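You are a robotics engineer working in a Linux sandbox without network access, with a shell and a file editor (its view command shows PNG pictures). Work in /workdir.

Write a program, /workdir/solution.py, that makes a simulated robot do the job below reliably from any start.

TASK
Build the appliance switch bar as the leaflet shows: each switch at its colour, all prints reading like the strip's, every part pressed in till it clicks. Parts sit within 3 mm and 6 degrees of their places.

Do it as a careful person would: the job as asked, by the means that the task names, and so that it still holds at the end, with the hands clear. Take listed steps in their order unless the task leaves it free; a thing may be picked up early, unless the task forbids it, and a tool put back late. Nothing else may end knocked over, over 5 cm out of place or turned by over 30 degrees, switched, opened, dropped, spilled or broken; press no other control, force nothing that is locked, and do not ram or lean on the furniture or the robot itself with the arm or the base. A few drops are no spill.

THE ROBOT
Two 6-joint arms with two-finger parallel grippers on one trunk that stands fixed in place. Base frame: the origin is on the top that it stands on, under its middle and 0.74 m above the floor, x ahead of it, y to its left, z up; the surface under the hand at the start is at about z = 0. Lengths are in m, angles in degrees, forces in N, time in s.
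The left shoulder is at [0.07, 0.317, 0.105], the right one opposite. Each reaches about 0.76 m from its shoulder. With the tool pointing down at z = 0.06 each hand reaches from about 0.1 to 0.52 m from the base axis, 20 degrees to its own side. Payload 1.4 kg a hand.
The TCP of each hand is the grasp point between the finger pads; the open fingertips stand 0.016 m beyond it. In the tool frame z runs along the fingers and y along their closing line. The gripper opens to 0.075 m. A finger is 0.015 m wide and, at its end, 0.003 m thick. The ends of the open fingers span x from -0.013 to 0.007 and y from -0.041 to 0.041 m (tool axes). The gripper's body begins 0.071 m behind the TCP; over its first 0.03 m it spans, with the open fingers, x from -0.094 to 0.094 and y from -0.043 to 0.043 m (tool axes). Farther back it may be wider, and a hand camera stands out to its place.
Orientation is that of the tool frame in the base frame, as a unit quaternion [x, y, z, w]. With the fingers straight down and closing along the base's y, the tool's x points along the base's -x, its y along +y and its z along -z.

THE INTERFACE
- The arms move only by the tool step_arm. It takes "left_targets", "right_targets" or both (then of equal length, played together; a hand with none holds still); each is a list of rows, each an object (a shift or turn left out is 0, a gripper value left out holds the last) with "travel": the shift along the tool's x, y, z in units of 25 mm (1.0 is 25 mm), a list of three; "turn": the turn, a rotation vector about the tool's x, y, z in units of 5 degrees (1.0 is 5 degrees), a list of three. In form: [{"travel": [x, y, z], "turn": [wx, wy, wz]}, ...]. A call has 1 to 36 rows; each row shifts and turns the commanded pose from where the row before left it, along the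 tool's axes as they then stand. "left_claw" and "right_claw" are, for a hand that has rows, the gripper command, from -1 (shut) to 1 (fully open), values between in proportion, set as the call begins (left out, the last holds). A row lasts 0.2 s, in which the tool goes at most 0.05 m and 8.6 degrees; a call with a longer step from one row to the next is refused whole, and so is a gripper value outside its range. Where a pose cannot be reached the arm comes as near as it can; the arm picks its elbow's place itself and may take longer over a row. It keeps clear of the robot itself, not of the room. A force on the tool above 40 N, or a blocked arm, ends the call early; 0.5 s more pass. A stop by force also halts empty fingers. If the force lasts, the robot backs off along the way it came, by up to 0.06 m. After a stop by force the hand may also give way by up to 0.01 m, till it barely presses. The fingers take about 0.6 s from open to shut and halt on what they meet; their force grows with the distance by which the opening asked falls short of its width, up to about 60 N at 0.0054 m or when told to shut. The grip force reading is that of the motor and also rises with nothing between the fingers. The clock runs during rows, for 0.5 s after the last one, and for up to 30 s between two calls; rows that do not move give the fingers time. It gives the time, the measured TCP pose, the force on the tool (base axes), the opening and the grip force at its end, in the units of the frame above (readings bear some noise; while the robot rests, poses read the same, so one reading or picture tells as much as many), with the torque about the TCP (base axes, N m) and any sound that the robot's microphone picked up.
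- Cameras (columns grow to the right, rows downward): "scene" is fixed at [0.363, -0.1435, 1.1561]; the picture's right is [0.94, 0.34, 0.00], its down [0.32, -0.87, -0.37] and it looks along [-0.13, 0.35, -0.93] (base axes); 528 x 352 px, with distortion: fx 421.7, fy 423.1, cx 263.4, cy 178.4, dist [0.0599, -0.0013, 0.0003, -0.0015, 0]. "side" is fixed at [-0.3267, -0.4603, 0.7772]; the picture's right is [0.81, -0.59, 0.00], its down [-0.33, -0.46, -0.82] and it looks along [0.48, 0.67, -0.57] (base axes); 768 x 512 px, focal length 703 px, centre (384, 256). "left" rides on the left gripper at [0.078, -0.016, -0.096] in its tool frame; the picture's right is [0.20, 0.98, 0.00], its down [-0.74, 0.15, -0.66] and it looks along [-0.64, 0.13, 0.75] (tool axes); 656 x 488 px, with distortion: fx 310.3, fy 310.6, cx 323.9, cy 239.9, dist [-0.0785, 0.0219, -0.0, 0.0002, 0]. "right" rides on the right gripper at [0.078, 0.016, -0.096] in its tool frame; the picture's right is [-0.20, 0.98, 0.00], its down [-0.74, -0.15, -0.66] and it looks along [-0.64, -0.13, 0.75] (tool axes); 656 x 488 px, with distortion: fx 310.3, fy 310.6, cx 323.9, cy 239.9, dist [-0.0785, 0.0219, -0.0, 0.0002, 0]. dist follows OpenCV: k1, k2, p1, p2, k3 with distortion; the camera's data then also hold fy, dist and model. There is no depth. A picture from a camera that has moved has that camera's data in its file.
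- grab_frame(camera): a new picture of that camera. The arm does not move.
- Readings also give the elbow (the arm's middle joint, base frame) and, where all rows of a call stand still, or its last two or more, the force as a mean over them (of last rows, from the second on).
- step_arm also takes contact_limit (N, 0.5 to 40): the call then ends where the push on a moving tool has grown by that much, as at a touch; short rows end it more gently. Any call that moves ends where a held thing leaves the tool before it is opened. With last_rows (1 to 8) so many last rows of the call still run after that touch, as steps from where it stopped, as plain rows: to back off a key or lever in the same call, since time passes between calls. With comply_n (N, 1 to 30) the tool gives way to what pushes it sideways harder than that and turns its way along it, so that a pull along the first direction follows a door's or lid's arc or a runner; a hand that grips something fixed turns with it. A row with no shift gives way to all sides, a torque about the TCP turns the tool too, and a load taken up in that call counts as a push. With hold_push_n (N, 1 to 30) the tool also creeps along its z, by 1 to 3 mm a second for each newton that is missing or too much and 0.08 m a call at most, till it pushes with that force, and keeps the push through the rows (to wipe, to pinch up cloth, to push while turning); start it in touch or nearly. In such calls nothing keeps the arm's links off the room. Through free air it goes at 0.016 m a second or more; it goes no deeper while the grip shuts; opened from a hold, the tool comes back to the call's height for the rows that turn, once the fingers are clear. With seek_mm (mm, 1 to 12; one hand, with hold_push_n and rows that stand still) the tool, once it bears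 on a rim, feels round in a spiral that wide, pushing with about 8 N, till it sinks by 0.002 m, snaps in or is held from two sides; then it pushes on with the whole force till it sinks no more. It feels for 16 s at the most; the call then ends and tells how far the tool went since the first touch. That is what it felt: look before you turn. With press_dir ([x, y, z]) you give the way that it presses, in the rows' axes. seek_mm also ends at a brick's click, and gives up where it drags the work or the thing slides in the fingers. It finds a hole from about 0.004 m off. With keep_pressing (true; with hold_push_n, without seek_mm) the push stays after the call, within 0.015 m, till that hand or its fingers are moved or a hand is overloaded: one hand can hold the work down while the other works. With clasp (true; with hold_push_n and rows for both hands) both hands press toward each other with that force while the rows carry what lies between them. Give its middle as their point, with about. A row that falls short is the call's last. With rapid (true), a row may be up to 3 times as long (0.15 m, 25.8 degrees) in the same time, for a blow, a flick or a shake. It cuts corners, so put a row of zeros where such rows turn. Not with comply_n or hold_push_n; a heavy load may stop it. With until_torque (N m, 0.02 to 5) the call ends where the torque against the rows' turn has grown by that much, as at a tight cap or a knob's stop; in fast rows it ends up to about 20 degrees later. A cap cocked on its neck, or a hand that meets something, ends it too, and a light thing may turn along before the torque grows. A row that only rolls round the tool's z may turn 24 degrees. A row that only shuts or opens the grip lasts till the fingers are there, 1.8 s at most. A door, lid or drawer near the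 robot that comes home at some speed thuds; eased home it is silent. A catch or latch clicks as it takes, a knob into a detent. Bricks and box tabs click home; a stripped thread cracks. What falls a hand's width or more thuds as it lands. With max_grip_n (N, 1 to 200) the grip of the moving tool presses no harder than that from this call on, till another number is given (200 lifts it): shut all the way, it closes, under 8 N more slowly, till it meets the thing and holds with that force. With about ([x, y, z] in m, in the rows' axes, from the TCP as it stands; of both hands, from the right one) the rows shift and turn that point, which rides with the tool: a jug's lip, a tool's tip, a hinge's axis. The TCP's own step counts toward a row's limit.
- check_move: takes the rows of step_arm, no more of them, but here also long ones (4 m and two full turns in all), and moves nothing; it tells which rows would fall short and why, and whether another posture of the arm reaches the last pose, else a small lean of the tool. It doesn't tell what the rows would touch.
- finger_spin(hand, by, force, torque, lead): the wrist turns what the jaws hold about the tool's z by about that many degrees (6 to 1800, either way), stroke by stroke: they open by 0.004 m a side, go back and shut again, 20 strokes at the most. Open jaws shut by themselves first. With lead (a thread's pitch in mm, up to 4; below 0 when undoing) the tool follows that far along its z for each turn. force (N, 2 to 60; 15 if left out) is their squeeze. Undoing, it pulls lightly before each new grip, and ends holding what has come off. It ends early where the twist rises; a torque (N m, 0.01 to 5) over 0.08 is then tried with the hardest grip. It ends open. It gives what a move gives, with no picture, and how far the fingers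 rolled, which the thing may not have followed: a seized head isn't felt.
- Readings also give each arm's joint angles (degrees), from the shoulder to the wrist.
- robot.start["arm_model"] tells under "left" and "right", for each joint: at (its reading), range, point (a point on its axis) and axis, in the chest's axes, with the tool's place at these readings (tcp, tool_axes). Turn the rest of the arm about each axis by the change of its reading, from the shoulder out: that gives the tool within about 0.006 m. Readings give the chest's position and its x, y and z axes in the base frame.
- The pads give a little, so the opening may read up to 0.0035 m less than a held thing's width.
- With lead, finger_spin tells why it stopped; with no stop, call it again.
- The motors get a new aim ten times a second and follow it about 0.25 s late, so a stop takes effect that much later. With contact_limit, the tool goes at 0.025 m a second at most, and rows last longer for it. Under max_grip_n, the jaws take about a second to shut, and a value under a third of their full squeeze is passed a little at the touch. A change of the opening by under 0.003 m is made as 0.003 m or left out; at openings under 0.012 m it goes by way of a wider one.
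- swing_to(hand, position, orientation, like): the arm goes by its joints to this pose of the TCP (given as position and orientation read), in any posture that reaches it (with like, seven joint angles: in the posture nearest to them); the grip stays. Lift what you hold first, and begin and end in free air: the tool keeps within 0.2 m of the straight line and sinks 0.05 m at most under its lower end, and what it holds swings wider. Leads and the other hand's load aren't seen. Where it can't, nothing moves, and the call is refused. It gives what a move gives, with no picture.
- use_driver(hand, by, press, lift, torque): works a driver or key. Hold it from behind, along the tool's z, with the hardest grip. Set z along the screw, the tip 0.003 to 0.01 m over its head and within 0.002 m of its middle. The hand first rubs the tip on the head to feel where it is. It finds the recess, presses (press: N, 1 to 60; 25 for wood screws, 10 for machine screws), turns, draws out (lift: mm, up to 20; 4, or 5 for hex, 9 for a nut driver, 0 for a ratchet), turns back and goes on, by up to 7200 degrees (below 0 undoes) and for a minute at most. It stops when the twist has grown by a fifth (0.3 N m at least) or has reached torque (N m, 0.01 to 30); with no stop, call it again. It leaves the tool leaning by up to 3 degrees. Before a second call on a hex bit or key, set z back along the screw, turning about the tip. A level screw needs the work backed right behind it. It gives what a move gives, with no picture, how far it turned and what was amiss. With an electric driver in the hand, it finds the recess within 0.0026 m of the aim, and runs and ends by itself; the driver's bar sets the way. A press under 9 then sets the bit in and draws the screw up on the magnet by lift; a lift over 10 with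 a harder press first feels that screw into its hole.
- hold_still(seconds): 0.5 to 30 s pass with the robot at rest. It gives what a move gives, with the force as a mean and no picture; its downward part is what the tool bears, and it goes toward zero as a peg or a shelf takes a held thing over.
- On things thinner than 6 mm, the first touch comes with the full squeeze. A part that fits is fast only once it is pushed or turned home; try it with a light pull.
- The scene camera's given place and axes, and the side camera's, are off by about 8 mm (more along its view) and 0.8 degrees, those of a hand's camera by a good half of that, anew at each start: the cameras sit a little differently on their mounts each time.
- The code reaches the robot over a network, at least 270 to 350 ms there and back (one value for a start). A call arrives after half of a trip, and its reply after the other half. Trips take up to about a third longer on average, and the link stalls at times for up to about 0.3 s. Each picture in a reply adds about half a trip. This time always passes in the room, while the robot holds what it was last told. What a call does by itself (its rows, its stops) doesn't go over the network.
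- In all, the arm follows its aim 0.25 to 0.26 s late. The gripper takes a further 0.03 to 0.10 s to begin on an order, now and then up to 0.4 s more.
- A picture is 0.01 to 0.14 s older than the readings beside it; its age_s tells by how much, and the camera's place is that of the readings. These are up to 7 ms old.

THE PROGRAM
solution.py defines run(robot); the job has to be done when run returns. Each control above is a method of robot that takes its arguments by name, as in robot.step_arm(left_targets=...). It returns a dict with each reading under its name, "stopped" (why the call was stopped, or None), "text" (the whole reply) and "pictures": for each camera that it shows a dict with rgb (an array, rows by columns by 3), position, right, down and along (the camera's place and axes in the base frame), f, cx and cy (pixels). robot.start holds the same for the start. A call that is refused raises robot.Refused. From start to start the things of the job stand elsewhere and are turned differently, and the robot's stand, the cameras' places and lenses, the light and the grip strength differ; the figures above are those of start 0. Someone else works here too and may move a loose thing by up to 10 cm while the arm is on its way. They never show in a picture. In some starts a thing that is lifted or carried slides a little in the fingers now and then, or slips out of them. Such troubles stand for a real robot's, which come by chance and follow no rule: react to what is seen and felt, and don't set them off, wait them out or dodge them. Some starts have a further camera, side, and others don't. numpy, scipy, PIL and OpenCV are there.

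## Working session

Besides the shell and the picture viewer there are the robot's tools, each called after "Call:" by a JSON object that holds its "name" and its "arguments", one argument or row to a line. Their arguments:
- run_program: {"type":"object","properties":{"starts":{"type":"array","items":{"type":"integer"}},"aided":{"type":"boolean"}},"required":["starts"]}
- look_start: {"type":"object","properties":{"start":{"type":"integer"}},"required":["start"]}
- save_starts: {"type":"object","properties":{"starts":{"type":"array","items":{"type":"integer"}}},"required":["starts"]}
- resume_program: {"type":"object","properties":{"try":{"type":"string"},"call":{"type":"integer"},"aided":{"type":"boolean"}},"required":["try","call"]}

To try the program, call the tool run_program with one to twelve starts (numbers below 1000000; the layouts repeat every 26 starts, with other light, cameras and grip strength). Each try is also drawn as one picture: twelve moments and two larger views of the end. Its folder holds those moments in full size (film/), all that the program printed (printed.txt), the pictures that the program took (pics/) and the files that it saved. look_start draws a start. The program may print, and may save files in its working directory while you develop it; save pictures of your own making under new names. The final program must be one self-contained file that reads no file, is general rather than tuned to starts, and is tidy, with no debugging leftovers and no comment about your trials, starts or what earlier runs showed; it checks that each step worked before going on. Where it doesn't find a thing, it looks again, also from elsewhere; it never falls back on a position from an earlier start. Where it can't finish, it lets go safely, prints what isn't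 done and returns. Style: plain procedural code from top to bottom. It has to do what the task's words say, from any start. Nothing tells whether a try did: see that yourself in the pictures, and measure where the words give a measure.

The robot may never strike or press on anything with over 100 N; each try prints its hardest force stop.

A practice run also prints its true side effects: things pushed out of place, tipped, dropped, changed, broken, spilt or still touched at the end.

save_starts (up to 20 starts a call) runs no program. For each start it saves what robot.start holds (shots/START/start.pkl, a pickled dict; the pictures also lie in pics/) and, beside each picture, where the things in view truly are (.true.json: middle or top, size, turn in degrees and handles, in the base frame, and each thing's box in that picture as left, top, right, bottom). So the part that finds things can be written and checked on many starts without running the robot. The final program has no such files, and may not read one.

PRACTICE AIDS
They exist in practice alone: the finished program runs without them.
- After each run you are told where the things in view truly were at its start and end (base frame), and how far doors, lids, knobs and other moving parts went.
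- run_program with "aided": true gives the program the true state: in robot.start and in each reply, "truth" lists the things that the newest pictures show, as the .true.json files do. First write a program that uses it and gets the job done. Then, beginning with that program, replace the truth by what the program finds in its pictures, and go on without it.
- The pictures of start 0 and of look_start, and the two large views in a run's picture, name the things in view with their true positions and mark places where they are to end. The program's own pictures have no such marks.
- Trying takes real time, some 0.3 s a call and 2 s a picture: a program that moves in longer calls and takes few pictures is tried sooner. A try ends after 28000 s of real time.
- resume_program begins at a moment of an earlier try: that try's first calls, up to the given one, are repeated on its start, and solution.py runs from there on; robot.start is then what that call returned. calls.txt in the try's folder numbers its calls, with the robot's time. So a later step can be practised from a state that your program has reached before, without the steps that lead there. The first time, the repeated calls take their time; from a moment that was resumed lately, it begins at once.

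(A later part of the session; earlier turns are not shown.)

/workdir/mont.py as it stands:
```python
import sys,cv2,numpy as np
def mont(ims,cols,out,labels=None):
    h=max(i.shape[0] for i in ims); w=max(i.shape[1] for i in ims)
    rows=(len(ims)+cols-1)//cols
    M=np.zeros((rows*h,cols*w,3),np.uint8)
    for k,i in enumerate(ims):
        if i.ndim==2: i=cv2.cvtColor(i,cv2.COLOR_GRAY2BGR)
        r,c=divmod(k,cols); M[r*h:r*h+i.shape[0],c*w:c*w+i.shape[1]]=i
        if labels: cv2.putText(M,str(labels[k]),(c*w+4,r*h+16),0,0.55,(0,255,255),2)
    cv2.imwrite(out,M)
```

```bash
cd /workdir; cat src/5_planning.py src/6_handling.py
```

```text
# ---------------------------------------------------------------- planning a part's way to its seat

def grasp_pair(place, tilt, width, cost, pad=(1, 0, 13), play=8):
    """The two grasps that close along the place's y, tilted about it, with the place at this point of the pads."""
    return [Record(tool=place @ turn("y", tilt) @ DOWN @ turn("z", flip) @ inv(shift(*pad)),
                   width=width, opening=min(75, width + 2 * play), cost=cost) for flip in (0, 180)]


def grasps_for(kind):
    """Grasps as poses of the tool in the part's frame; the usual ones cost nothing."""
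    grasps = []
    if kind == "grommet":
        for tilt, play in lattice((-16, -8, 0, -25, 12, -35, 24, 35), (7, 4)):
            place, pad = shift(0, 0, 2.6 + 4.5 * abs(np.sin(np.radians(tilt)))), (1.3 - np.clip(tilt / 8, -2, 2), 0, 16)
            grasps += grasp_pair(place, tilt, 25.5, abs(tilt + 12) // 10 + 7 - play, pad, play)[:1]
        for tilt, play in lattice(np.arange(48, 313, 12), (7, 4)):
            height, depth = (CAP / 2, 12) if abs(tilt - 180) > 55 else (CAP - 2.4 - 6.5 * abs(np.sin(np.radians(tilt))), 16)
            grasps += grasp_pair(shift(0, 0, height), tilt, 25.5, 11 - play, (1.3, 0, depth), play)[:1]
        grasps += grasp_pair(shift(0, 0, -1.5), 180, 16, 12, (1.3, 0, 16), 4)[:1]
    elif kind in FRAMES:
        width = np.ptp(SHAPES[kind].skin[:, 1])
        for x, tilt, depth in lattice((0, -30, 30, -60, 60), (0, -12, 12, -24, 24), (9, 14)):
            cost = (x / 15) ** 2 + abs(tilt) // 13 * 2 + depth - 9
            grasps += grasp_pair(shift(x, 0, 4.5), tilt, width, cost, (0, 0, depth))
        for x, side, tilt in lattice((-13, 13, -39, 39, -65, 65), (-1, 1), (0,) if kind == "grid" else (0, -20, 20)):
            grasps += grasp_pair(shift(x, side * (width / 2 - 4.8), 4.5), tilt, 9.6, 12 + abs(x) // 20, (-1.5, 0, 13.5), 6)
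    else:
        flange, across, deep = shift(0, 0, FLANGE / 2), turn("z", 90), shift(0, 0, -4.8) @ turn("x", 90)
        grasps += grasp_pair(flange, 0, 38, 0, (-1, 0, 13)) + grasp_pair(flange @ across, 0, 24.8, 12, (-1, 0, 13))
        grasps += grasp_pair(shift(0, 0, -10), 180, 32.9, 3)
        for side in (-1, 1):
            grasps += grasp_pair(flange, 20 * side, 38, 6, (-1, 0, 13))
            for tilt in (126, 135, 144):
                grasps += grasp_pair(shift(2 * side, 0, -13), tilt * side, 32.9, 3)
            for tilt in (36, 42, 48, 57, 66, 75, 84.4, 94, 103, 112, 122, 132):
                grasps += grasp_pair(flange @ shift(3.5 * side, 0, 0), tilt * side, 38, 0 if tilt in (42, 84.4) else 1)
                grasps += grasp_pair(flange @ shift(6 * side, 0, 0), tilt * side, 38, 8, play=4)
            for tilt in (42, 54, 66, 78, 90, 102, 114, 126, 138):
                grasps += grasp_pair(deep @ shift(3 * side, 0, 0), tilt * side, 34.8, 12, play=5)
                grasps += grasp_pair(flange @ across @ shift(10 * side, 0, 0), tilt * side, 24.8, 3)
            grasps += grasp_pair(flange @ shift(10.5 * side, 0, 0), 84.4 * side, 38, 9, play=5)
    return grasps


def hold_costs(hand, tools, opening, planes, lean, least=1):
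    """How awkward it is to take or let go of a part with the tool at these poses; endless where it can't be done."""
    costs = np.full(len(tools), np.inf)
    left = np.flatnonzero(hand.usable & (tools[:, 2, 2] < -np.cos(np.radians(lean))))
    if len(left):
        q, above = joints_for(hand, np.array([tools[left], hover_over(tools[left])]))
        spare = np.minimum(slack(q), slack(above) + 1)
        left, q, above, spare = (values[spare > 1.5] for values in (left, q, above, spare))
    if len(left):
        gap = np.minimum(clearance(hand, q, planes, opening), clearance(hand, above, planes, opening) - 2)
        strain = np.abs(q[:, 4]) / 60 + np.maximum(q[:, 2] - 128, 0) / 4 + np.maximum(opening * np.abs(tools[left, 2, 1]) - 6, 0)
        costs[left] = np.where(gap > least, 14 / np.maximum(gap, 1) + 8 / spare + strain, np.inf)
    return costs + 3 * (hand.name == "right")


def placing_costs(hand, plan, grasp, planes, least=1):
    tools = plan.poses @ grasp.tool
    return np.r_[hold_costs(hand, tools[plan.is_seat], grasp.width + 5, planes, plan.lean, least),
                 hold_costs(hand, tools[~plan.is_seat], grasp.opening, planes, 56, least)]


def resting_places(part, seat):
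    """Poses on free bench, near the part and its seat, in which it can be set down for a new grasp."""
    if part.kind in FRAMES:
        places = shift((-155, 0, 155), 135, 12)
        others = [other.pose[:3, 3] for other in job.parts if other.kind in FRAMES and not other.fitted and other is not part]
        return places[[all(norm(place[:3, 3] - other) > 280 for other in others) for place in places]]
    spots = lattice(np.arange(BENCH[0] + 70, BENCH[1] - 60, 20), np.arange(BENCH[2] + 70, BENCH[3] - 10, 20), [10])
    hand = job.hands["left"]
    room = distance(faces([*surroundings(hand, part), *arm_solids(hand, hand.q)[:5]]), spots)
    merit = 2.5 * np.minimum(room, 90) + 60 * is_over_bench(spots, 130) - 0.6 * norm(spots - seat[:3, 3], axis=1) - 0.4 * norm(spots - part.pose[:3, 3], axis=1)
    chosen = []
    for spot in spots[room > 45][np.argsort(-merit[room > 45])]:
        if len(chosen) < 9 + 3 * min(part.failures, 4) and all(norm(spot - other) > 65 for other in chosen):
            chosen.append(spot)
    standing, tipped, on_edge, upside_down = GROMMET_RESTS
    halfway = (tipped, raised(on_edge @ turn("y", 5), 2.7)) if part.pose[2, 2] < 0.5 else ()
    rests = [standing] + [rest @ turn("z", k) for rest in halfway for k in (0, 180)] + [upside_down] * int(part.pose[2, 2] < -0.5)
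    if part.kind in MODULES:
        now = max((rest @ turn("z", k) for rest in MODULE_RESTS for k in (0, 180)), key=lambda rest: rest[2, :3] @ part.pose[2, :3])
        rests = [UPRIGHT] if now[2, 2] > 0.9 else [UPRIGHT, now] if now[2, 2] > -0.9 else [UPRIGHT, now, ON_SIDE]
    turned = np.concatenate([turn("z", np.arange(0, 360, 20)) @ rest for rest in rests])
    return np.concatenate([shift(x, y, 0) @ turned for x, y, _ in chosen])


def make_plan(part, seat):
    """The poses that the part can be brought to, with the cost of getting from each to the seat."""
    seats = seat @ turn("z", np.arange(0, 360, 90 if part.kind == "grommet" else 360))
    poses = np.r_[seats, resting_places(part, seat)]
    plan = Record(poses=poses, is_seat=np.arange(len(poses)) < len(seats), lean=12 if part.kind in MODULES else 28,
                  planes={name: faces(surroundings(hand, part)) for name, hand in job.hands.items()})
    costs = np.array([placing_costs(hand, plan, grasp, plan.planes[hand.name]) + grasp.cost / 2 for hand in job.hands.values()
                      for grasp in grasps_for(part.kind) if grasp.cost <= 4 * (part.failures + (part.kind == "grommet" and part.pose[2, 2] < 0.9))])
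    detour = (norm(poses[:, :3, 3] - seat[:3, 3], axis=1) + norm(poses[:, :3, 3] - part.pose[:3, 3], axis=1)) / 150
    plan.to_go = np.where(plan.is_seat, 0, np.inf)
    for _ in range(4):
        onward = (costs + plan.to_go).min(1, keepdims=True)
        plan.to_go = np.where(plan.is_seat, 0, (costs + onward).min(0) + detour + 12)
    return plan


def like_poses(part):
    """The poses that can't be told from the part's own."""
    return part.pose @ turn("z", np.arange(0, 360, 15 if part.kind == "grommet" else 360))


def choose_grasp(part, plan):
    """The best hand and grasp for the part as it lies, if there is one. After failures, chance has a say."""
    poses, options = like_poses(part), []
    for hand in job.hands.values():
        for grasp in grasps_for(part.kind):
            costs = hold_costs(hand, poses @ grasp.tool, grasp.opening, plan.planes[hand.name], 56)
            costs += grasp.cost + part.failures * job.random.uniform(0, 4, len(poses))
            options.append((costs.min(), hand, grasp, poses[costs.argmin()]))
    least, best = np.inf, (None, None)
    for cost, hand, grasp, pose in sorted(options, key=lambda option: option[0]):
        if cost + (0 if abs(grasp.tool[2, 2]) > 0.85 else plan.to_go[~plan.is_seat].min()) < least:
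            cost += (placing_costs(hand, plan, grasp, plan.planes[hand.name]) + plan.to_go).min()
            if cost < least:
                least, best, part.pose = cost, (hand, grasp), pose
    return best


def choose_place(hand, plan, may_fit):
    """The index of the best of the plan's poses for the part as it is held, if it can be brought to any."""
    as_held = Record(tool=inv(hand.grip), width=hand.grasp.width, opening=hand.grasp.opening)
    costs = placing_costs(hand, plan, as_held, faces(surroundings(hand)), -0.7) + np.minimum(plan.to_go, 500)
    costs += norm(joints_for(hand, plan.poses @ as_held.tool) - hand.q, axis=1) / 100
    costs[plan.is_seat] += 0 if may_fit else np.inf
    return costs.argmin() if np.isfinite(costs.min()) else None


def touches(spot, turns, width, but=None, moves=()):
    """Ways to set the fingertips on a spot and then move them, as (cost, hand, pose of the tool), the best first."""
    ways = []
    for hand in job.hands.values():
        tools = spot @ turns @ DOWN @ shift(-1.3, 0, -16)
        costs = hold_costs(hand, tools, width, faces(surroundings(hand, None if moves else but)), 56) + 30 * (1 + tools[:, 2, 2])
        for move in moves:
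            tools, costs = tools[np.isfinite(costs)], costs[np.isfinite(costs)]
            costs += hold_costs(hand, shift(*move) @ tools, width, faces(surroundings(hand, but)), 56)
        ways += [(cost, hand, tool) for cost, tool in zip(costs, tools) if np.isfinite(cost)]
    return sorted(ways, key=lambda way: way[0])


def choose_shove(part):
    """A hand, a pose of its shut fingers behind the part and a move that pushes that to where it is easier to take."""
    skin = carry(part.pose, SHAPES[part.kind].skin)
    middle = (skin.min(0) + skin.max(0)) / 2
    planes = {name: faces(surroundings(hand, part)) for name, hand in job.hands.items()}
    left = job.hands["left"]
    near = faces([*surroundings(left, part), *arm_solids(left, left.q)[:5]])
    headings = turn("z", np.arange(0, 360, 20) + job.random.uniform(0, 20))[:, :3, 0]
    room = np.array([[distance(near, skin + heading * far).min() for far in (0, 9, 22, 45)] for heading in headings])
    free = (room.min(1) > np.minimum(room[:, 0] - 1, 4)) & is_over_bench(middle + 45 * headings, 45)
    ends = (shift(*45 * headings.T)[:, None] @ like_poses(part)).reshape(-1, 4, 4)
    costs = np.min([hold_costs(hand, ends @ grasp.tool, grasp.opening, planes[hand.name], 56) + grasp.cost
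                    for hand in job.hands.values() for grasp in grasps_for(part.kind)], 0).reshape(len(headings), -1).min(1)
    towards, lean, spin = job.random.uniform(0, (360, 55, 360), (900, 3)).T
    turns = turn("z", towards) @ turn("y", lean) @ turn("z", spin)
    for heading in headings[free][np.argsort((np.minimum(costs, 40) - np.minimum(room[:, -1], 90) / 3)[free])]:
        for gap in (9, 20):
            spot, move = middle + (((skin - middle) @ heading).min() - gap) * heading, (gap + 40) * heading
            ways = touches(shift(*spot[:2], skin[:, 2].min() + 8), turns, 0, part, [move, move / 2])
            if ways and ways[0][0] < 45:
                return *ways[0][1:], move
    raise Trouble("the part can't be got at")


# ---------------------------------------------------------------- picking up and setting down

def is_empty(hand):
    return hand.width < max(hand.grasp.width - 9, 3)


def check_hold(hand, leeway=(0.4, 0.3, 0.4, 0.4, 0.5, 0.4)):
    """Looks how the part sits in the fingers, where it may have slid."""
    part, view = hand.held, look(hand)
    if is_empty(hand):
        raise Trouble("the part has left the fingers")
    shape, screens, pads = SHAPES[part.kind], screens_for(view, part), view.tool @ shift(0, 0, 10)
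    steady = align(view, shape, part.pose, pads, leeway, screens)
    slid = fit(view, shape, part.pose, pads, (3, 0.8, 3, 1.5, 6, 1.5), screens, 0.72)
    result = slid if slid.score > steady.score + 0.1 else steady
    dbg('  hold %.2f %.2f' % (steady.score, slid.score), 'n', result.count, 'w %.1f' % hand.width, untwist(inv(part.pose) @ result.pose))
    if result.score < (0.2 if part.kind == "grommet" else 0.45):
        raise Trouble("the part is not seen in the fingers")
    part.pose = result.pose
    if part.kind in MODULES:
        read_module(view, part, screens)
    hand.grip = inv(view.tool) @ part.pose
    hand.grip[1, 3] *= part.kind != "grommet"
    return view


def look_again(hand, part):
    """A close look before touching a part. Gives the view, or None if what it shows calls for a new plan."""
    before, kind, view = part.pose, part.kind, look(hand)
    there = refit(view, part, 0.35)
    dbg('  refit', there, '%.2f' % part.score, part.kind, untwist(inv(before) @ part.pose))
    if there is not None:
        there = reconsider(view, part, part.score * there) or there
    if there is False:
        forget(part)
    notice(view, part)
    if there is None:
        raise Trouble("the part is out of sight")
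    change = untwist(inv(before) @ part.pose)
    return view if there and part.kind == kind and norm(change[:3]) < 7 and norm(change[3:]) < 12 else None


def pick_up(hand, part, grasp):
    call_on(hand)
    approach(hand, part.pose @ grasp.tool, grasp.opening)
    view = look_again(hand, part)
    if view is None:
        return
    tool = part.pose @ grasp.tool @ view.bias
    glide(hand, tool)
    dbg('  arrive', tool_at(hand, hand.q)[:3, 3] - tool[:3, 3], 'dq', hand.q - hand.aim, 'q', hand.q.round(), 'gap', clearance(hand, hand.q[None], faces(surroundings(hand, part)), hand.width), job.reading[hand.name + '_contact_force'])
    if settle(hand, tool, 1.2) > 3:
        raise Trouble("the fingers did not get round the part")
    set_fingers(hand, 0, max_grip_n=40 if part.kind == "grommet" else 55)
    dbg('  grip', tool_at(hand, hand.q)[:3, 3] - tool[:3, 3], 'w %.1f' % hand.width, 'of', grasp.width, job.reading[hand.name + '_grasp_force'])
    hand.held, hand.grasp, hand.source, hand.misfits, part.misses = part, grasp, tool @ inv(view.bias), 0, 0
    hand.grip = inv(tool_at(hand, hand.q) @ inv(view.bias)) @ part.pose
    hand.grip = shift(0, -(hand.grip @ grasp.tool)[1, 3], 0) @ hand.grip
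    glide(hand, raised(tool, 18))
    check_hold(hand, (1.2, 0.7, 1.2, 1, 1, 1))


def let_go(hand, width):
    """Opens the fingers and backs off."""
    hand.held.pose = tool_at(hand, hand.q) @ hand.grip
    hand.held = None
    set_fingers(hand, width)
    glide(hand, hover_over(tool_at(hand, hand.q)))


def set_down(hand, pose):
    part = hand.held
    approach(hand, pose @ inv(hand.grip))
    view = check_hold(hand)
    notice(view)
    if distance(faces(surroundings(hand)), carry(pose, SHAPES[part.kind].skin)).min() < -3:
        raise Trouble("the place is taken")
    pose = min((pose, pose @ turn("z", 180)), key=lambda each: norm(each - part.pose))
    tool = pose @ inv(hand.grip) @ view.bias
    glide(hand, tool)
    dbg('  down', tool_at(hand, hand.q)[:3, 3] - tool[:3, 3], job.reading[hand.name + '_contact_force'])
    if settle(hand, tool, 3) > 7:
        raise Trouble("the part did not get to its place")
    let_go(hand, hand.grasp.opening)


def put_back(hand):
    lowest = carry(hand.source, load_points(hand))[:, 2].min()
    set_down(hand, raised(hand.source @ hand.grip, max(0, -lowest)))


def shove(part):
    """Slides a part that the fingers can't get round along the bench, and looks where it has got to."""
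    hand, tool, move = choose_shove(part)
    dbg('SHOVE', part.kind, part.pose[:3, 3], hand.name, move)
    call_on(hand)
    approach(hand, tool, 0)
    before, view = part.pose, look_again(hand, part)
    if view is not None:
        tool = shift(*(part.pose - before)[:2, 3], 0) @ tool @ view.bias
        glide(hand, tool)
        if settle(hand, tool, 1.5) > 4:
            raise Trouble("the fingers did not get behind the part")
        part.pose, part.misses = shift(*move * 40 / norm(move)) @ part.pose, 0
        glide(hand, shift(*move) @ tool, 0.15)
        glide(hand, shift(*0.9 * move) @ hover_over(tool))
        set_fingers(hand, 75)
        look_again(hand, part)


# ---------------------------------------------------------------- fitting

def count_fitted():
    return sum(part.fitted for part in job.parts)


def has_clicked():
    return job.clicks > count_fitted()


def line_up(hand, pose, tip):
    """Brings the held part to a pose, by pictures that show both it and the bar."""
    reach = 120 if hand.held.kind in FRAMES else 0 if hand.held.kind == "grommet" else 19
    for attempt in range(5):
        view = look(hand) if hand.held.kind == "grommet" else check_hold(hand)
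        tool = pose @ inv(hand.grip) @ view.bias
        error = untwist(inv(pose @ shift(*tip)) @ hand.held.pose @ shift(*tip))
        dbg('  line', np.round(error, 1).tolist(), view.placed)
        if abs(error[5]) > 90 and reach:
            raise Trouble("the print runs the other way")
        if attempt == 4 or view.placed and max(norm(error[:2]), abs(error[2]) / 3, abs(np.radians(error[5])) * reach) < 0.7:
            return view
        if norm(error[:3]) > 3 or norm(error[3:5]) > 2:
            glide(hand, tool)
            settle(hand, tool, 0.7)
        else:
            nudge(hand, carry(hand.grip, tip), -pose[:3, :3] @ error[:3] * (1, 1, 0.5), error[5] * (reach > 0))


def push_till_click(hand, most):
    """Pushes down on what the hand touches, harder and harder till one more part has clicked, and eases off."""
    anchor(hand)
    start = tool_at(hand, hand.aim)
    for depth in range(5, 55, 5):
        if has_clicked() or job.reading[hand.name + "_contact_force"][2] > most:
            break
        glide(hand, raised(start, -depth))
        dbg('   push', depth, 'f %.1f' % job.reading[hand.name + "_contact_force"][2], 'moved', tool_at(hand, hand.q)[:3, 3] - start[:3, 3])
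    glide(hand, start, 0.15, lead=0)


def feel_for_opening(hand):
    down = -tool_at(hand, hand.q)[2, :3]
    step(hand, [np.eye(4)] * 3, hold_push_n=6, seek_mm=4, press_dir=down.tolist())
    hand.anchored = False


def lower(hand, seat, depth, feel):
    """Lowers the lined-up part into its seat. Where it stands on a rim it is not forced but lifted again."""
    start, read = tool_at(hand, hand.aim), tool_at(hand, hand.q)
    level = read[2, 3] - (hand.held.pose[2, 3] - seat[2, 3])
    for height in (depth - 10, -1) if depth > 15 else (-1,):
        glide(hand, raised(start, level + height - read[2, 3]), 0.15)
        blocked = level + height + (5.5 if hand.held.kind == "grommet" else 4)
        dbg('   enter', height, 'reached %.1f' % (tool_at(hand, hand.q)[2, 3] - level), (tool_at(hand, hand.q) - read)[:2, 3], job.reading[hand.name + '_contact_force'])
        if feel and tool_at(hand, hand.q)[2, 3] > blocked:
            feel_for_opening(hand)
            dbg('   SEEK reached %.1f' % (tool_at(hand, hand.q)[2, 3] - level), (tool_at(hand, hand.q) - read)[:2, 3], job.reading[hand.name + '_contact_force'])
            start = raised(tool_at(hand, hand.q), start[2, 3] - tool_at(hand, hand.q)[2, 3])
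        if tool_at(hand, hand.q)[2, 3] > blocked and not has_clicked():
            dbg('   BLOCKED')
            glide(hand, start)
            return False
    return True


def insert(hand, seat):
    """Puts the held part into its seat, pushes it and lets go."""
    part = hand.held
    depth = {"grommet": STEM + 2, "grid": 7, "plate": 13}.get(part.kind, BODY)
    approach(hand, seat @ inv(hand.grip))
    if part.kind == "grommet":
        check_hold(hand, (1, 0.5, 1, 1, 3, 1))
    hand.misfits += 1
    for attempt in range(3):
        aside = job.random.normal(0, 0.8 if part.kind == "grommet" else 0.3, 2) * (attempt > 0)
        line_up(hand, shift(*aside, depth + 3) @ seat, (0, 0, -depth * (part.kind not in FRAMES)))
        if lower(hand, seat, depth, part.kind in FRAMES or part.kind in MODULES and attempt == 2):
            push_till_click(hand, 19)
            dbg('  FITTED', part.kind, job.clicks, 'of', count_fitted() + 1)
            return let_go(hand, hand.grasp.width + 5)
    raise Trouble("the part did not go in")


def is_in_seat(hand, part, seat):
    view = look(hand)
    result = fit(view, SHAPES[part.kind], seat, seat, (2, 2, 4, 3, 3, 3), screens_for(view, part))
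    error = untwist(inv(seat) @ result.pose)
    dbg('  SEATED', part.kind, job.clicks, '%.2f' % result.score, error)
    return result.score > (0.3 if part.kind == "grommet" else 0.5) and norm(error[:2]) < 3 and error[2] < 5 and norm(error[3:5]) < 10


def press(part, seat, along):
    """Presses a part that is in its seat with the fingertips, on either side of any opening or rocker."""
    top, width = {"grommet": (CAP, 0), "grid": (GRID_THICK, 41), "plate": (PLATE_THICK, 46)}.get(part.kind, (FLANGE, 30.5))
    spin, tilt = lattice(np.arange(0, 360, 180 if width else 15), (0, -10, 10, -20, 20)).T
    for _, hand, tool in touches(seat @ shift(along, 0, top + 1.5), turn("z", spin) @ turn("y", tilt), width, part)[:1]:
        dbg('PRESS', part.kind, along)
        call_on(hand)
        approach(hand, tool, width)
        tool = tool @ look(hand).bias
        glide(hand, raised(tool, 4))
        settle(hand, raised(tool, 4), 1)
        glide(hand, raised(tool, -1))
        push_till_click(hand, 25)
        rise(hand)


def rise(hand):
    """Gets a hand that is near the work clear of it."""
    tool = tool_at(hand, hand.q)
    if tool[2, 3] < 90:
        goals = [goal for goal in (hover_over(tool), raised(tool, 35)) if slack(joints_for(hand, goal)) > -3]
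        if goals:
            glide(hand, goals[0])
        else:
            follow(hand, [hand.q - (0, 7, 0, 0, 0, 0)], 0.5)
```

```bash
cd /workdir; cat src/7_job.py; echo -----; cat dev.py; echo -----; cat c1.py; echo ----; cat c2.py; echo ----; cat d6.py; echo ----; cat fin.py; cat mk.sh; cat ed.py; cat sm.py; cat fn.sh
```

```text
# ---------------------------------------------------------------- the job

def next_part(seats):
    """The handiest loose part for one of the open seats, and that seat's index."""
    held = [hand.held for hand in job.hands.values() if hand.held is not None]
    pairs = [(norm(part.pose[:3, 3] - seat[:3, 3]) + 250 * part.failures - 500 * (part.pose[2, 2] > 0.9) + 800 * (part.kind != kind), k, part)
             for part in held or job.parts if not part.fitted for k, (kind, seat) in enumerate(seats)
             if part.kind == kind or part.kind == "module" and kind in MODULES]
    if pairs:
        return min(pairs, key=lambda pair: pair[0])[1:]
    return (0, held[0]) if held else None


def find_part(seats):
    """Like next_part, but looks round, and doubts first the unsure colours and then all, till there is one."""
    for doubted in (LEGIBLE - 1, LEGIBLE, 0):
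        if explore(lambda: next_part(seats) is not None, fallen=seats[0][0]):
            return next_part(seats)
        for part in job.parts:
            if part.kind in MODULES and not part.fitted and part.evidence <= doubted:
                part.kind, part.evidence = "module", LEGIBLE - 1
    return None


def recover(hand):
    """After trouble: rises clear and, if the part has left the fingers, looks for it."""
    for _ in range(3):
        try:
            set_fingers(hand, 0 if hand.held else hand.width)
            place = tool_at(hand, hand.q)[:3, 3]
            if hand.held is None or not is_empty(hand):
                return rise(hand)
            forget(hand.held)
            hand.held, kind, count = None, hand.held.kind, len(job.parts)
            rise(hand)
            set_fingers(hand, 75)
            notice(look(hand))
            return any(explore(lambda: len(job.parts) > count, around, kind) for around in (place, None))
        except Trouble as trouble:
            dbg('TROUBLE in recovery', trouble)
            continue


def take(part, plan):
    """Picks the part up or, where that keeps failing, moves it to where it is easier."""
    hand, grasp = choose_grasp(part, plan)
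    part.misses += 1
    if part.misses > (1 if hand is None else 4) and part.kind not in FRAMES and (hand is None or part.misses % 2):
        shove(part)
    elif hand is None:
        dbg('NOGRASP', part.kind, part.pose[:3, 3], part.failures)
        part.failures += 1
    else:
        dbg('PICK', part.kind, 'at', part.pose[:3, 3], hand.name, 'cost', grasp.cost, 'from', -grasp.tool[:3, 2], 'x', grasp.tool[:3, 0])
        pick_up(hand, part, grasp)


def bring(hand, plan, kind):
    """Brings the held part to its seat, or else to where it can be taken better."""
    part = hand.held
    place = choose_place(hand, plan, part.kind == kind and (kind not in MODULES or part.evidence == LEGIBLE) and hand.misfits < 2)
    if place is None:
        dbg('PUT BACK')
        part.failures += 1
        return put_back(hand)
    pose = plan.poses[place]
    dbg('PLACE', part.kind, pose[:3, 3], pose[2, :3], plan.is_seat[place], part.evidence)
    if not plan.is_seat[place]:
        return set_down(hand, pose)
    insert(hand, pose)
    if not has_clicked() and is_in_seat(hand, part, pose):
        for along in (0, 70, -70) if part.kind in FRAMES else (0, 0):
            if not has_clicked():
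                press(part, pose, along)
    if not has_clicked():
        raise Trouble("the part did not click")
    part.pose, part.fitted = pose, True
    job.clicks = count_fitted()


def fill(seats):
    """Fits a part to each of the seats, given as (kind, pose), and takes those off the list."""
    for _ in range(20 + 20 * len(seats)):
        part = None
        try:
            found = find_part(seats)
            if found is None:
                break
            index, part = found
            kind, seat = seats[index]
            plan = make_plan(part, seat)
            if all(hand.held is None for hand in job.hands.values()):
                take(part, plan)
            for hand in job.hands.values():
                if hand.held is part:
                    bring(hand, plan, kind)
        except Trouble as trouble:
            dbg('TROUBLE', trouble)
            if part is not None:
                part.failures += 1
            for hand in job.hands.values():
                if hand.held is not None or np.abs(hand.q - hand.aside).max() > 5:
                    recover(hand)
        if part is not None and part.fitted:
            del seats[index]
        elif part is not None and part.failures > 6 and all(hand.held is None for hand in job.hands.values()):
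            forget(part)
        if not seats:
            return
    raise Trouble("no %s could be fitted" % seats[0][0])


def switch_slots():
    """The slot of each colour, as the strip shows."""
    hand = job.hands["left"]
    for x in (-60, 60, 0, -90, 90, None):
        votes = np.array([[seen.count(colour) for seen in job.strip] for colour in COLOURS])
        slots = votes.argmax(1)
        if len(set(slots)) == len(COLOURS) and (votes.max(1) > 2 * (votes.sum(1) - votes.max(1)) + 1).all():
            return slots
        if x is not None and reach_any(hand, job.random.permutation(viewpoints(hand, (x, -42, 18), (170, 210))[:30])):
            look(hand)
    raise Trouble("the strip could not be read")


def leave():
    """Sets down whatever is still held and takes the hands clear."""
    for hand in job.hands.values():
        for _ in range(4):
            try:
                if hand.held is not None:
                    put_back(hand)
                if np.abs(hand.q - hand.aside).max() > 5:
                    rise(hand)
                    travel(hand, hand.aside, 75)
            except Trouble:
                recover(hand)


def run(robot):
    to_do = ["grommets", "grid frame", "switches", "fuses", "face plate"]
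    try:
        get_ready(robot)
        explore(lambda: len(job.parts) >= 12)
        slots, top = switch_slots(), BOX_TOP + 8.8
        dbg(slots, [''.join(v[0] for v in votes) for votes in job.strip]); _parts()
        for seats in ([("grommet", shift(x, 0, FLOOR)) for x in (-60, 60)],
                      [("grid", shift(0, 0, BOX_TOP + 0.6))],
                      [(colour, shift(SLOTS[slot], 0, top)) for colour, slot in zip(COLOURS, slots)],
                      [("fuse", shift(x, 0, top)) for x in np.delete(SLOTS, slots)],
                      [("plate", shift(0, 0, top))]):
            fill(seats)
            del to_do[0]
    except Trouble as trouble:
        print("Not done, as %s: %s." % (trouble, ", ".join(to_do)))
    leave()
-----


# ==== development hooks (not part of the final program)
import pickle as _pk, time as _tm, traceback as _tb, copy as _cp, atexit as _ax
np.set_printoptions(suppress=True, linewidth=200, precision=1)
_SEEN = set(); _LOG = []; _TXT = open('dev.txt', 'w'); _N = [0]
def dbg(*a):
    print('[%d %.0fs v%d]' % (_N[0], job.reading['time'] if job.reading else 0, len(_LOG) - 1), *a, file=_TXT, flush=True)
class _Spy:
    def __init__(s, r): s._r = r; s.start = r.start; s.Refused = r.Refused
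    def __getattr__(s, k):
        def f(**kw):
            _N[0] += 1; r = getattr(s._r, k)(**kw)
            if k in ('grab_frame', 'check_move') and (k not in _SEEN or r.get('heard')): _SEEN.add(k); dbg('  KEYS', k, r.get('heard'), list(r))
            if k == 'grab_frame': s.pic = r['pictures'][kw['camera']]; s.truth = r.get('truth')
            elif k == 'check_move': pass
            else:
                known = ('time', 'left_', 'right_', 'chest', 'left joints', 'right joints')
                extra = [l for l in r['text'].split('\n') if l and not l.startswith(known)]
                if extra or r['stopped']: dbg('  REPLY', k, r['stopped'], '|', extra, [x for x in r if not x.startswith(known) and x not in ('text', 'stopped', 'pictures')])
            return r
        return f
_look = look
def look(hand):
    v = _look(hand); p = dict(job.robot.pic); p['rgb'] = cv2.imencode('.png', p['rgb'])[1]
    _LOG.append(dict(pic=p, tool=v.tool, camera=v.camera, placed=v.placed, doubt=v.doubt, screens=v.screens, hand=_cp.copy(hand), hands={k: _cp.copy(h) for k, h in job.hands.items()},
                     parts=[_cp.copy(x) for x in job.parts], held=[x is hand.held for x in job.parts], call=_N[0], bias=v.bias, clicks=job.clicks, strip=_cp.deepcopy(job.strip), truth=job.robot.truth))
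    dbg('look', hand.name, 'at', v.tool[:3, 3], 'q', hand.q.round(), 'placed' if v.placed else 'doubt %s' % v.doubt, 'bias', untwist(v.bias))
    return v
def _parts():
    for p in job.parts: dbg('   part', p.kind, p.pose[:3, 3], 'z', p.pose[:3, 2], 'y', p.pose[:3, 1], 'score %.2f' % p.score, 'ev %d' % p.evidence, 'FITTED' if p.fitted else '')
_run = run
def run(robot):
    t = _tm.time()
    try: _run(_Spy(robot))
    except Exception:
        dbg(_tb.format_exc()); print(_tb.format_exc()[-500:])
    finally:
        _parts(); dbg('real time %.0f cpu %.0f' % (_tm.time() - t, _tm.process_time())); _pk.dump(_LOG, open('views.pkl', 'wb'))
-----

_CH = Record(rnd=None, n={}, on=False)
_follow0, _step0, _travel0 = follow, step, travel
def travel(hand, *a, **k):
    _CH.on = hand.held is not None
    try: return _travel0(hand, *a, **k)
    finally: _CH.on = False
def step(hand, commands, **options):
    if _CH.on and hand.held is not None and len(commands) > 5 and not options:
        if _CH.rnd is None: _CH.rnd = np.random.default_rng(int(abs(job.hands['left'].stand[0, 3]) * 1000))
        kind = hand.held.kind; group = 'module' if kind in MODULES else kind
        q = unchain(inv(hand.foot) @ np.array(commands)); at = (tool_at(hand, q) @ hand.grip)[:, :3, 3]
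        ok = np.arange(len(at)) < len(at) - 4; ok[:2] = False
        if group == 'module': ok &= (np.abs(at[:, 0]) < 180) & (np.abs(at[:, 1]) < 70) | (np.abs(at[:, 0]) < 280) & (at[:, 1] > 70)
        if ok.any() and _CH.n.get(group, 0) < DROPS[group] and _CH.rnd.random() < (0.45 if group == 'module' else 0.7):
            _CH.n[group] = _CH.n.get(group, 0) + 1; r = _CH.rnd.choice(np.flatnonzero(ok))
            _step0(hand, commands[:r + 1]); _step0(hand, commands[r:r + 4], **{hand.name + '_claw': 1.0}); _step0(hand, [np.eye(4)] * 5, **{hand.name + '_claw': -1.0})
            hand.anchored = False; dbg('DROP', kind, at[r])
            raise Trouble('left the tool')
    return _step0(hand, commands, **options)
----
DROPS = dict(module=3, grommet=2, grid=1, plate=1)
----
from d2 import *
import pv,time,re
g=pv.__dict__; g['dbg']=lambda *a:0
def tobar(c): return np.array([310-c[1]*1000,c[0]*1000-285,c[2]*1000])
for run,ks in (('031_start19',(14,15,16,17,18,27)),('031_start20',range(17,22)),('031_start20',(43,44,45,46)),('031_start21',(17,18,26,27,31,34,35,36,37,38,39,40,41,42,59))):
    L=load(run)
    for k in ks:
        v=restore(L,k); job.parts=[p for p in job.parts if p.kind!='grommet' or p.fitted]
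        T=[(tobar(t['centre']).round().tolist(),t['tilt']) for t in L[k]['truth'] or [] if 'grommet' in t['name'] and in_plain_sight(v,tobar(t['centre'])[None])[0] and t['centre'][2]!=0.024]
        t=time.time(); notice(v); a=[p for p in job.parts if p.kind=='grommet' and not p.fitted]; b=adopt(v,search_fallen(v,'grommet',screens_for(v)))
        f=lambda p:(carry(p.pose,(0,0,1.5)).round().tolist(),round(np.degrees(np.arccos(np.clip(p.pose[2,2],-1,1)))),round(float(p.score),2))
        print(run[9:],k,T,'|',[f(p) for p in a],'|',b and f(b),'%.0fs'%(time.time()-t))
for run,k in (('031_start22',46),('031_start25',138),('031_start2',153)):
    L=load(run); v=restore(L,k); notice(v); p=job.parts[-1]; print([(tobar(t['centre']).round(),t['tilt']) for t in L[k]['truth'] if re.search('grid|plate',t['name'])])
    print(p.kind,carry(p.pose,(0,0,4.5)),p.pose[2,:3],p.score); seat=shift(0,0,BOX_TOP+(0.6 if p.kind=='grid' else 8.8))
    for f in range(4):
        p.failures=f; plan=make_plan(p,seat); h,gr=choose_grasp(p,plan)
        if h is not None:
            h.grip=inv(gr.tool); h.grasp=gr; h.held=p; i=choose_place(h,plan,True); print(f,h.name,gr.width,gr.cost,gr.tool[:3,3],plan.poses[i][:3,3]); break
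----
# fin.py [out]: the sources without the debugging calls
import ast,glob,sys,re
s=''.join(open(f).read() for f in sorted(glob.glob('src/[1-9]*.py')))
L=s.split('\n'); drop=set()
for n in ast.walk(ast.parse(s)):
    if isinstance(n,ast.Expr) and isinstance(n.value,ast.Call) and getattr(n.value.func,'id','') in('dbg','_parts'):
        drop|=set(range(n.lineno-1,n.end_lineno))
s='\n'.join(l for k,l in enumerate(L) if k not in drop)
t=ast.parse(s)
for n in ast.walk(t):
    if isinstance(n,ast.ExceptHandler) and n.name and not any(isinstance(m,ast.Name) and m.id==n.name for m in ast.walk(n)):
        L=s.split('\n'); L[n.lineno-1]=L[n.lineno-1].replace(' as '+n.name,''); s='\n'.join(L)
assert 'dbg' not in s and '_parts(' not in s
open(sys.argv[1] if sys.argv[1:] else 'solution.py','w').write(s); compile(s,'s','exec')
print(s.count('\n'),'lines; longest',max(map(len,s.split('\n'))), 'over 130:', sum(len(l)>130 for l in s.split('\n')))
#!/bin/bash
# mk.sh [extra files]: builds solution.py with the development hooks
cat src/[1-9]*.py "$@" dev.py > solution.py && python -m py_compile solution.py && wc -l solution.py
def sub(f,a,b,n=1):
    f={'G':'src/1_geometry.py','A':'src/2_arm.py','V':'src/3_vision.py','S':'src/4_search.py','P':'src/5_planning.py','H':'src/6_handling.py','J':'src/7_job.py'}.get(f,f)
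    s=open(f).read(); assert s.count(a)>=1,(f,a); open(f,'w').write(s.replace(a,b,n))
def cut(f,a,b,new):
    f={'G':'src/1_geometry.py','A':'src/2_arm.py','V':'src/3_vision.py','S':'src/4_search.py','P':'src/5_planning.py','H':'src/6_handling.py','J':'src/7_job.py'}.get(f,f)
    s=open(f).read(); i=s.index(a); j=s.index(b,i+1) if b else len(s); open(f,'w').write(s[:i]+new+s[j:])
# sm.py RUN : one line of events a start
import sys,glob,re,collections
for d in sorted(sum((glob.glob(f'runs/{a}*') for a in sys.argv[1:]),[])):
    out=[];last=None;n=0
    for l in open(d+'/dev.txt'):
        m=re.match(r'\[(\d+) (\d+)s v(-?\d+)\] *(.*)',l)
        if not m:
            if 'Error' in l: out.append(l.strip())
            continue
        t=m[4];e=None
        if t.startswith('TROUBLE'): e='!'+('slip' if 'left the tool' in t else t[8:].replace('the part ','').replace('the ','')[:22])
        elif t.startswith('FITTED'): e=t.split()[1][:3].upper()+('' if t.split()[2]==t.split()[4] else '?')
        elif t.startswith('DROP'): e='\n   DROP-'+t.split()[1][:3]
        elif t.startswith('RECONS'): e='recons'
        elif t.startswith('FALLEN'): e='fallen'+('?' if 'False' in t else '')
        elif t.startswith('NOGRASP'): e='nograsp'
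        elif t.startswith('PUT BACK'): e='putback'
        elif t.startswith('PRESS'): e='press'
        elif t.startswith('SHOVE'): e='shove'
        elif t.startswith('BLOCKED'): e='b'
        elif t.startswith('SEEK'): e='seek'
        elif t.startswith('refit False'): e='lost'
        elif t.startswith('PICK'): e='.'
        elif 'pop' in t and 'heard' in t: e='POP'
        elif t.startswith('real'): e=' '+t
        if e=='.': out.append('.'); last=None
        elif e and e==last: n+=1; out[-1]=re.sub(r'(x\d+)?(@\d+ )$',r'x%d\2'%n,out[-1])
        elif e: out.append(e+('@'+m[3] if e[0] in '!nlpPs' and e!='PLA' else '')+' '); last=e; n=1
    s=''.join(out); print(d[5:],s if len(s)<1300 else s[:600]+' ... '+s[-250:])
f () 
{ 
    awk -v a=$2 -v b=$3 '{ if (match($0,/ v[0-9]+\]/)) { v=substr($0,RSTART+2,RLENGTH-3)+0; if (v>=a && v<=b) print } }' runs/$1/dev.txt | grep -vE "${4:-look|   part}" | cut -c1-${5:-120}
}
```

```bash
cd /workdir; export OMP_NUM_THREADS=1; cat d2.py | head -40; cat pv.py; python sm.py 031 | cut -c1-900; grep -n "DROP" runs/03[01]*/dev.txt | grep -E "grid|plate"
```

```text
from pv import *
import pv
def drops(pattern='030'):
    out=[]
    for d in sorted(glob.glob(f'runs/{pattern}*')):
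        L=pickle.load(open(d+'/views.pkl','rb'))
        for k,e in enumerate(L):
            if 'drop' in e: out.append((d[5:],L,k))
    return out
if __name__=='__main__':
    D=drops(); print(len(D)); name,L,k=D[4]; print(L[k]['drop']); print(L[k]['truth'][:3])
import sys,pickle,glob
exec(''.join(open(f).read() for f in sorted(glob.glob('src/[1-9]*.py'))))
from mont import mont
np.set_printoptions(suppress=True,linewidth=200,precision=2)
def load(run):
    return pickle.load(open(glob.glob(f'runs/{run}*/views.pkl')[0],'rb'))
def restore(L,k,parts_from=None):
    e=L[k]; p=dict(e['pic']); p['rgb']=cv2.imdecode(p['rgb'],1)
    v=make_view(p,e['camera']); v.tool=e['tool']; v.placed=e['placed']; v.doubt=e['doubt']; v.screens=e['screens']; v.bias=e['bias']
    [setattr(h,'aside',np.r_[75*(h.side>0),FOLDED[1:]]) for h in e['hands'].values()]
    [setattr(h,'usable',True) for h in e['hands'].values()]
    job.hands=e['hands']; v.hand=job.hands[e['hand'].name]
    job.parts=L[k if parts_from is None else parts_from]['parts']
    for x in job.parts:
        if not hasattr(x,'evidence'): x.evidence=1000 if x.print_seen else 0
    for x,h in zip(job.parts,e['held']):
        if h and parts_from is None: v.hand.held=x
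    return v
def draw(v,items,z=1,box=None,dots=True):
    im=np.clip(v.rgb[:,:,::-1],0,255).astype(np.uint8)
    x0,y0,x1,y1=box or (0,0,*v.size)
    im=cv2.resize(im[y0:y1,x0:x1],None,fx=z,fy=z,interpolation=cv2.INTER_CUBIC)
    for shape,pose in items:
        pts,_=visible_edges(v,shape,pose)
        for x,y in project(v,pts,pose):
            cv2.circle(im,(int(round((x-x0+.5)*z-.5)),int(round((y-y0+.5)*z-.5))),0 if z<3 else 1,(255,0,255),-1)
    return im
def around(v,pt,r):
    x,y=project(v,[pt])[0].astype(int); x=int(np.clip(x,r,v.size[0]-r)); y=int(np.clip(y,r,v.size[1]-r)); return (x-r,y-r,x+r,y+r)
if __name__=='__main__':
    L=load(sys.argv[1]); ims=[]; ks=[int(a) for a in sys.argv[2:]]
    for k in ks:
        v=restore(L,k); items=[(SHAPES[p.kind],v.tool@v.hand.grip if p is v.hand.held else p.pose) for p in job.parts]
        ims.append(draw(v,items+[(BAR,np.eye(4))] if len(ks)<3 else [],1 if len(ks)>1 else 2))
    mont(ims,min(len(ks),2 if len(ks)<5 else 3),'v/a.png',ks)
031_start19 .
   DROP-gro !slip@13 fallen .GRO .!has left fingers@28 fallen .!no clear way for arm@32 nograsp@32 .!no clear way for arm@32 !can't be got at@32 shove@32 lost@33 !can't be got atx52@33  real time 1493 cpu 889 
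031_start2 .GRO .
   DROP-gro !slip@23 .
   DROP-gro !slip@28 nograsp@30 shove@30 ..lost@36 recons .GRO .GRI .
   DROP-gre !slip@49 .lost@51 recons ..
   DROP-gre !slip@54 .recons ...BLU ...RED nograsp@74 .
   DROP-gre !slip@76 nograsp@77 ......YEL ....b GRE .FUS ...FUS .!no clear way for arm@122 ...FUS .!no clear way for arm@134 ...b FUS .
   DROP-pla !slip@152 nograspx39@153  real time 1122 cpu 201 
031_start20 .
   DROP-gro !slip@13 .
   DROP-gro !slip@16 fallen? fallen nograspx2@20 shove@20 lost@21 .lost@22 ...b !did not go in@38 GRO nograsp@44 shove@44 !no clear way for arm@44 shove@44 !no clear way for arm@44 shove@44 !no clear way for arm@44 shove@44 !no clear way for arm@48 shove@48 !no clear way for arm@48 shove@48 !no clear way for arm@48 shove@48 !no clear way for arm@48 shove@48 !no clear way for arm@48 shove@48 !no clear way for arm@48 shove@48 !no clear way for arm@48 shove@48 !no clear way for arm@48 shove@48 !no clear way for arm@48 shove@48 !no clear way for arm@48 shove@48 !no clear w ... o clear way for arm@48 shove@48 !no clear way for arm@48 shove@48 !no clear way for arm@48 shove@48 !no clear way for arm@48 shove@48 !no clear way for arm@48 shove@48 !no clear way for arm@48 shove@48 !no clear way for arm@48  real time 806 cpu 339 
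031_start21 .
   DROP-gro !slip@16 .GRO nograsp@25 shove@25 lost@26 recons .!has left fingers@28 .lost@31 recons .
   DROP-gro !slip@33 .lost@38 nograsp@42 shove@42 lost@43 nograsp@59 shove@59 !no clear way for arm@63 shove@63 !no clear way for arm@63 shove@63 !no clear way for arm@63 shove@63 !no clear way for arm@63 shove@63 !no clear way for arm@63 shove@63 !no clear way for arm@63 shove@63 !no clear way for arm@63 shove@63 !no clear way for arm@63 shove@63 !no clear way for arm@63 shove@63 !no clear way for arm@63 shove@63 !no clear way for arm@63 shove@63 !no clear way for arm@63 shove@63 !no clear w ... clear way for arm@63 shove@63 !no clear way for arm@63 shove@63 !no clear way for arm@63 shove@63 !no clear way for arm@63 shove@63 !no clear way for arm@63 shove@63 !no clear way for arm@63 shove@63 !no clear way for arm@63  real time 2168 cpu 1386 
031_start22 .
   DROP-gro !slip@22 .
   DROP-gro !slip@26 .GRO .!no clear way for arm@34 ..lost@38 recons .GRO .
   DROP-gri !slip@45 nograspx39@46  real time 325 cpu 76 
031_start25 .GRO .GRO .
   DROP-gri !slip@29 .GRI .
   DROP-blu !slip@37 ...
   DROP-blu !slip@46 .BLU ...
   DROP-gre !slip@59 nograspx2@60 ...RED ...YEL ...b GRE ...FUS ..FUS ..FUS ....FUS .
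   DROP-pla !slip@137 nograspx39@138  real time 934 cpu 121 
runs/031_start2/dev.txt:595:[748 1545s v152] DROP plate [91.4 98.6 72.8]
runs/031_start22/dev.txt:130:[194 373s v45] DROP grid [-46.9  57.8  89. ]
runs/031_start25/dev.txt:85:[116 210s v29] DROP grid [-113.3  115.1   56.7]
runs/031_start25/dev.txt:536:[658 1351s v137] DROP plate [ 28.9  35.  100.1]
```

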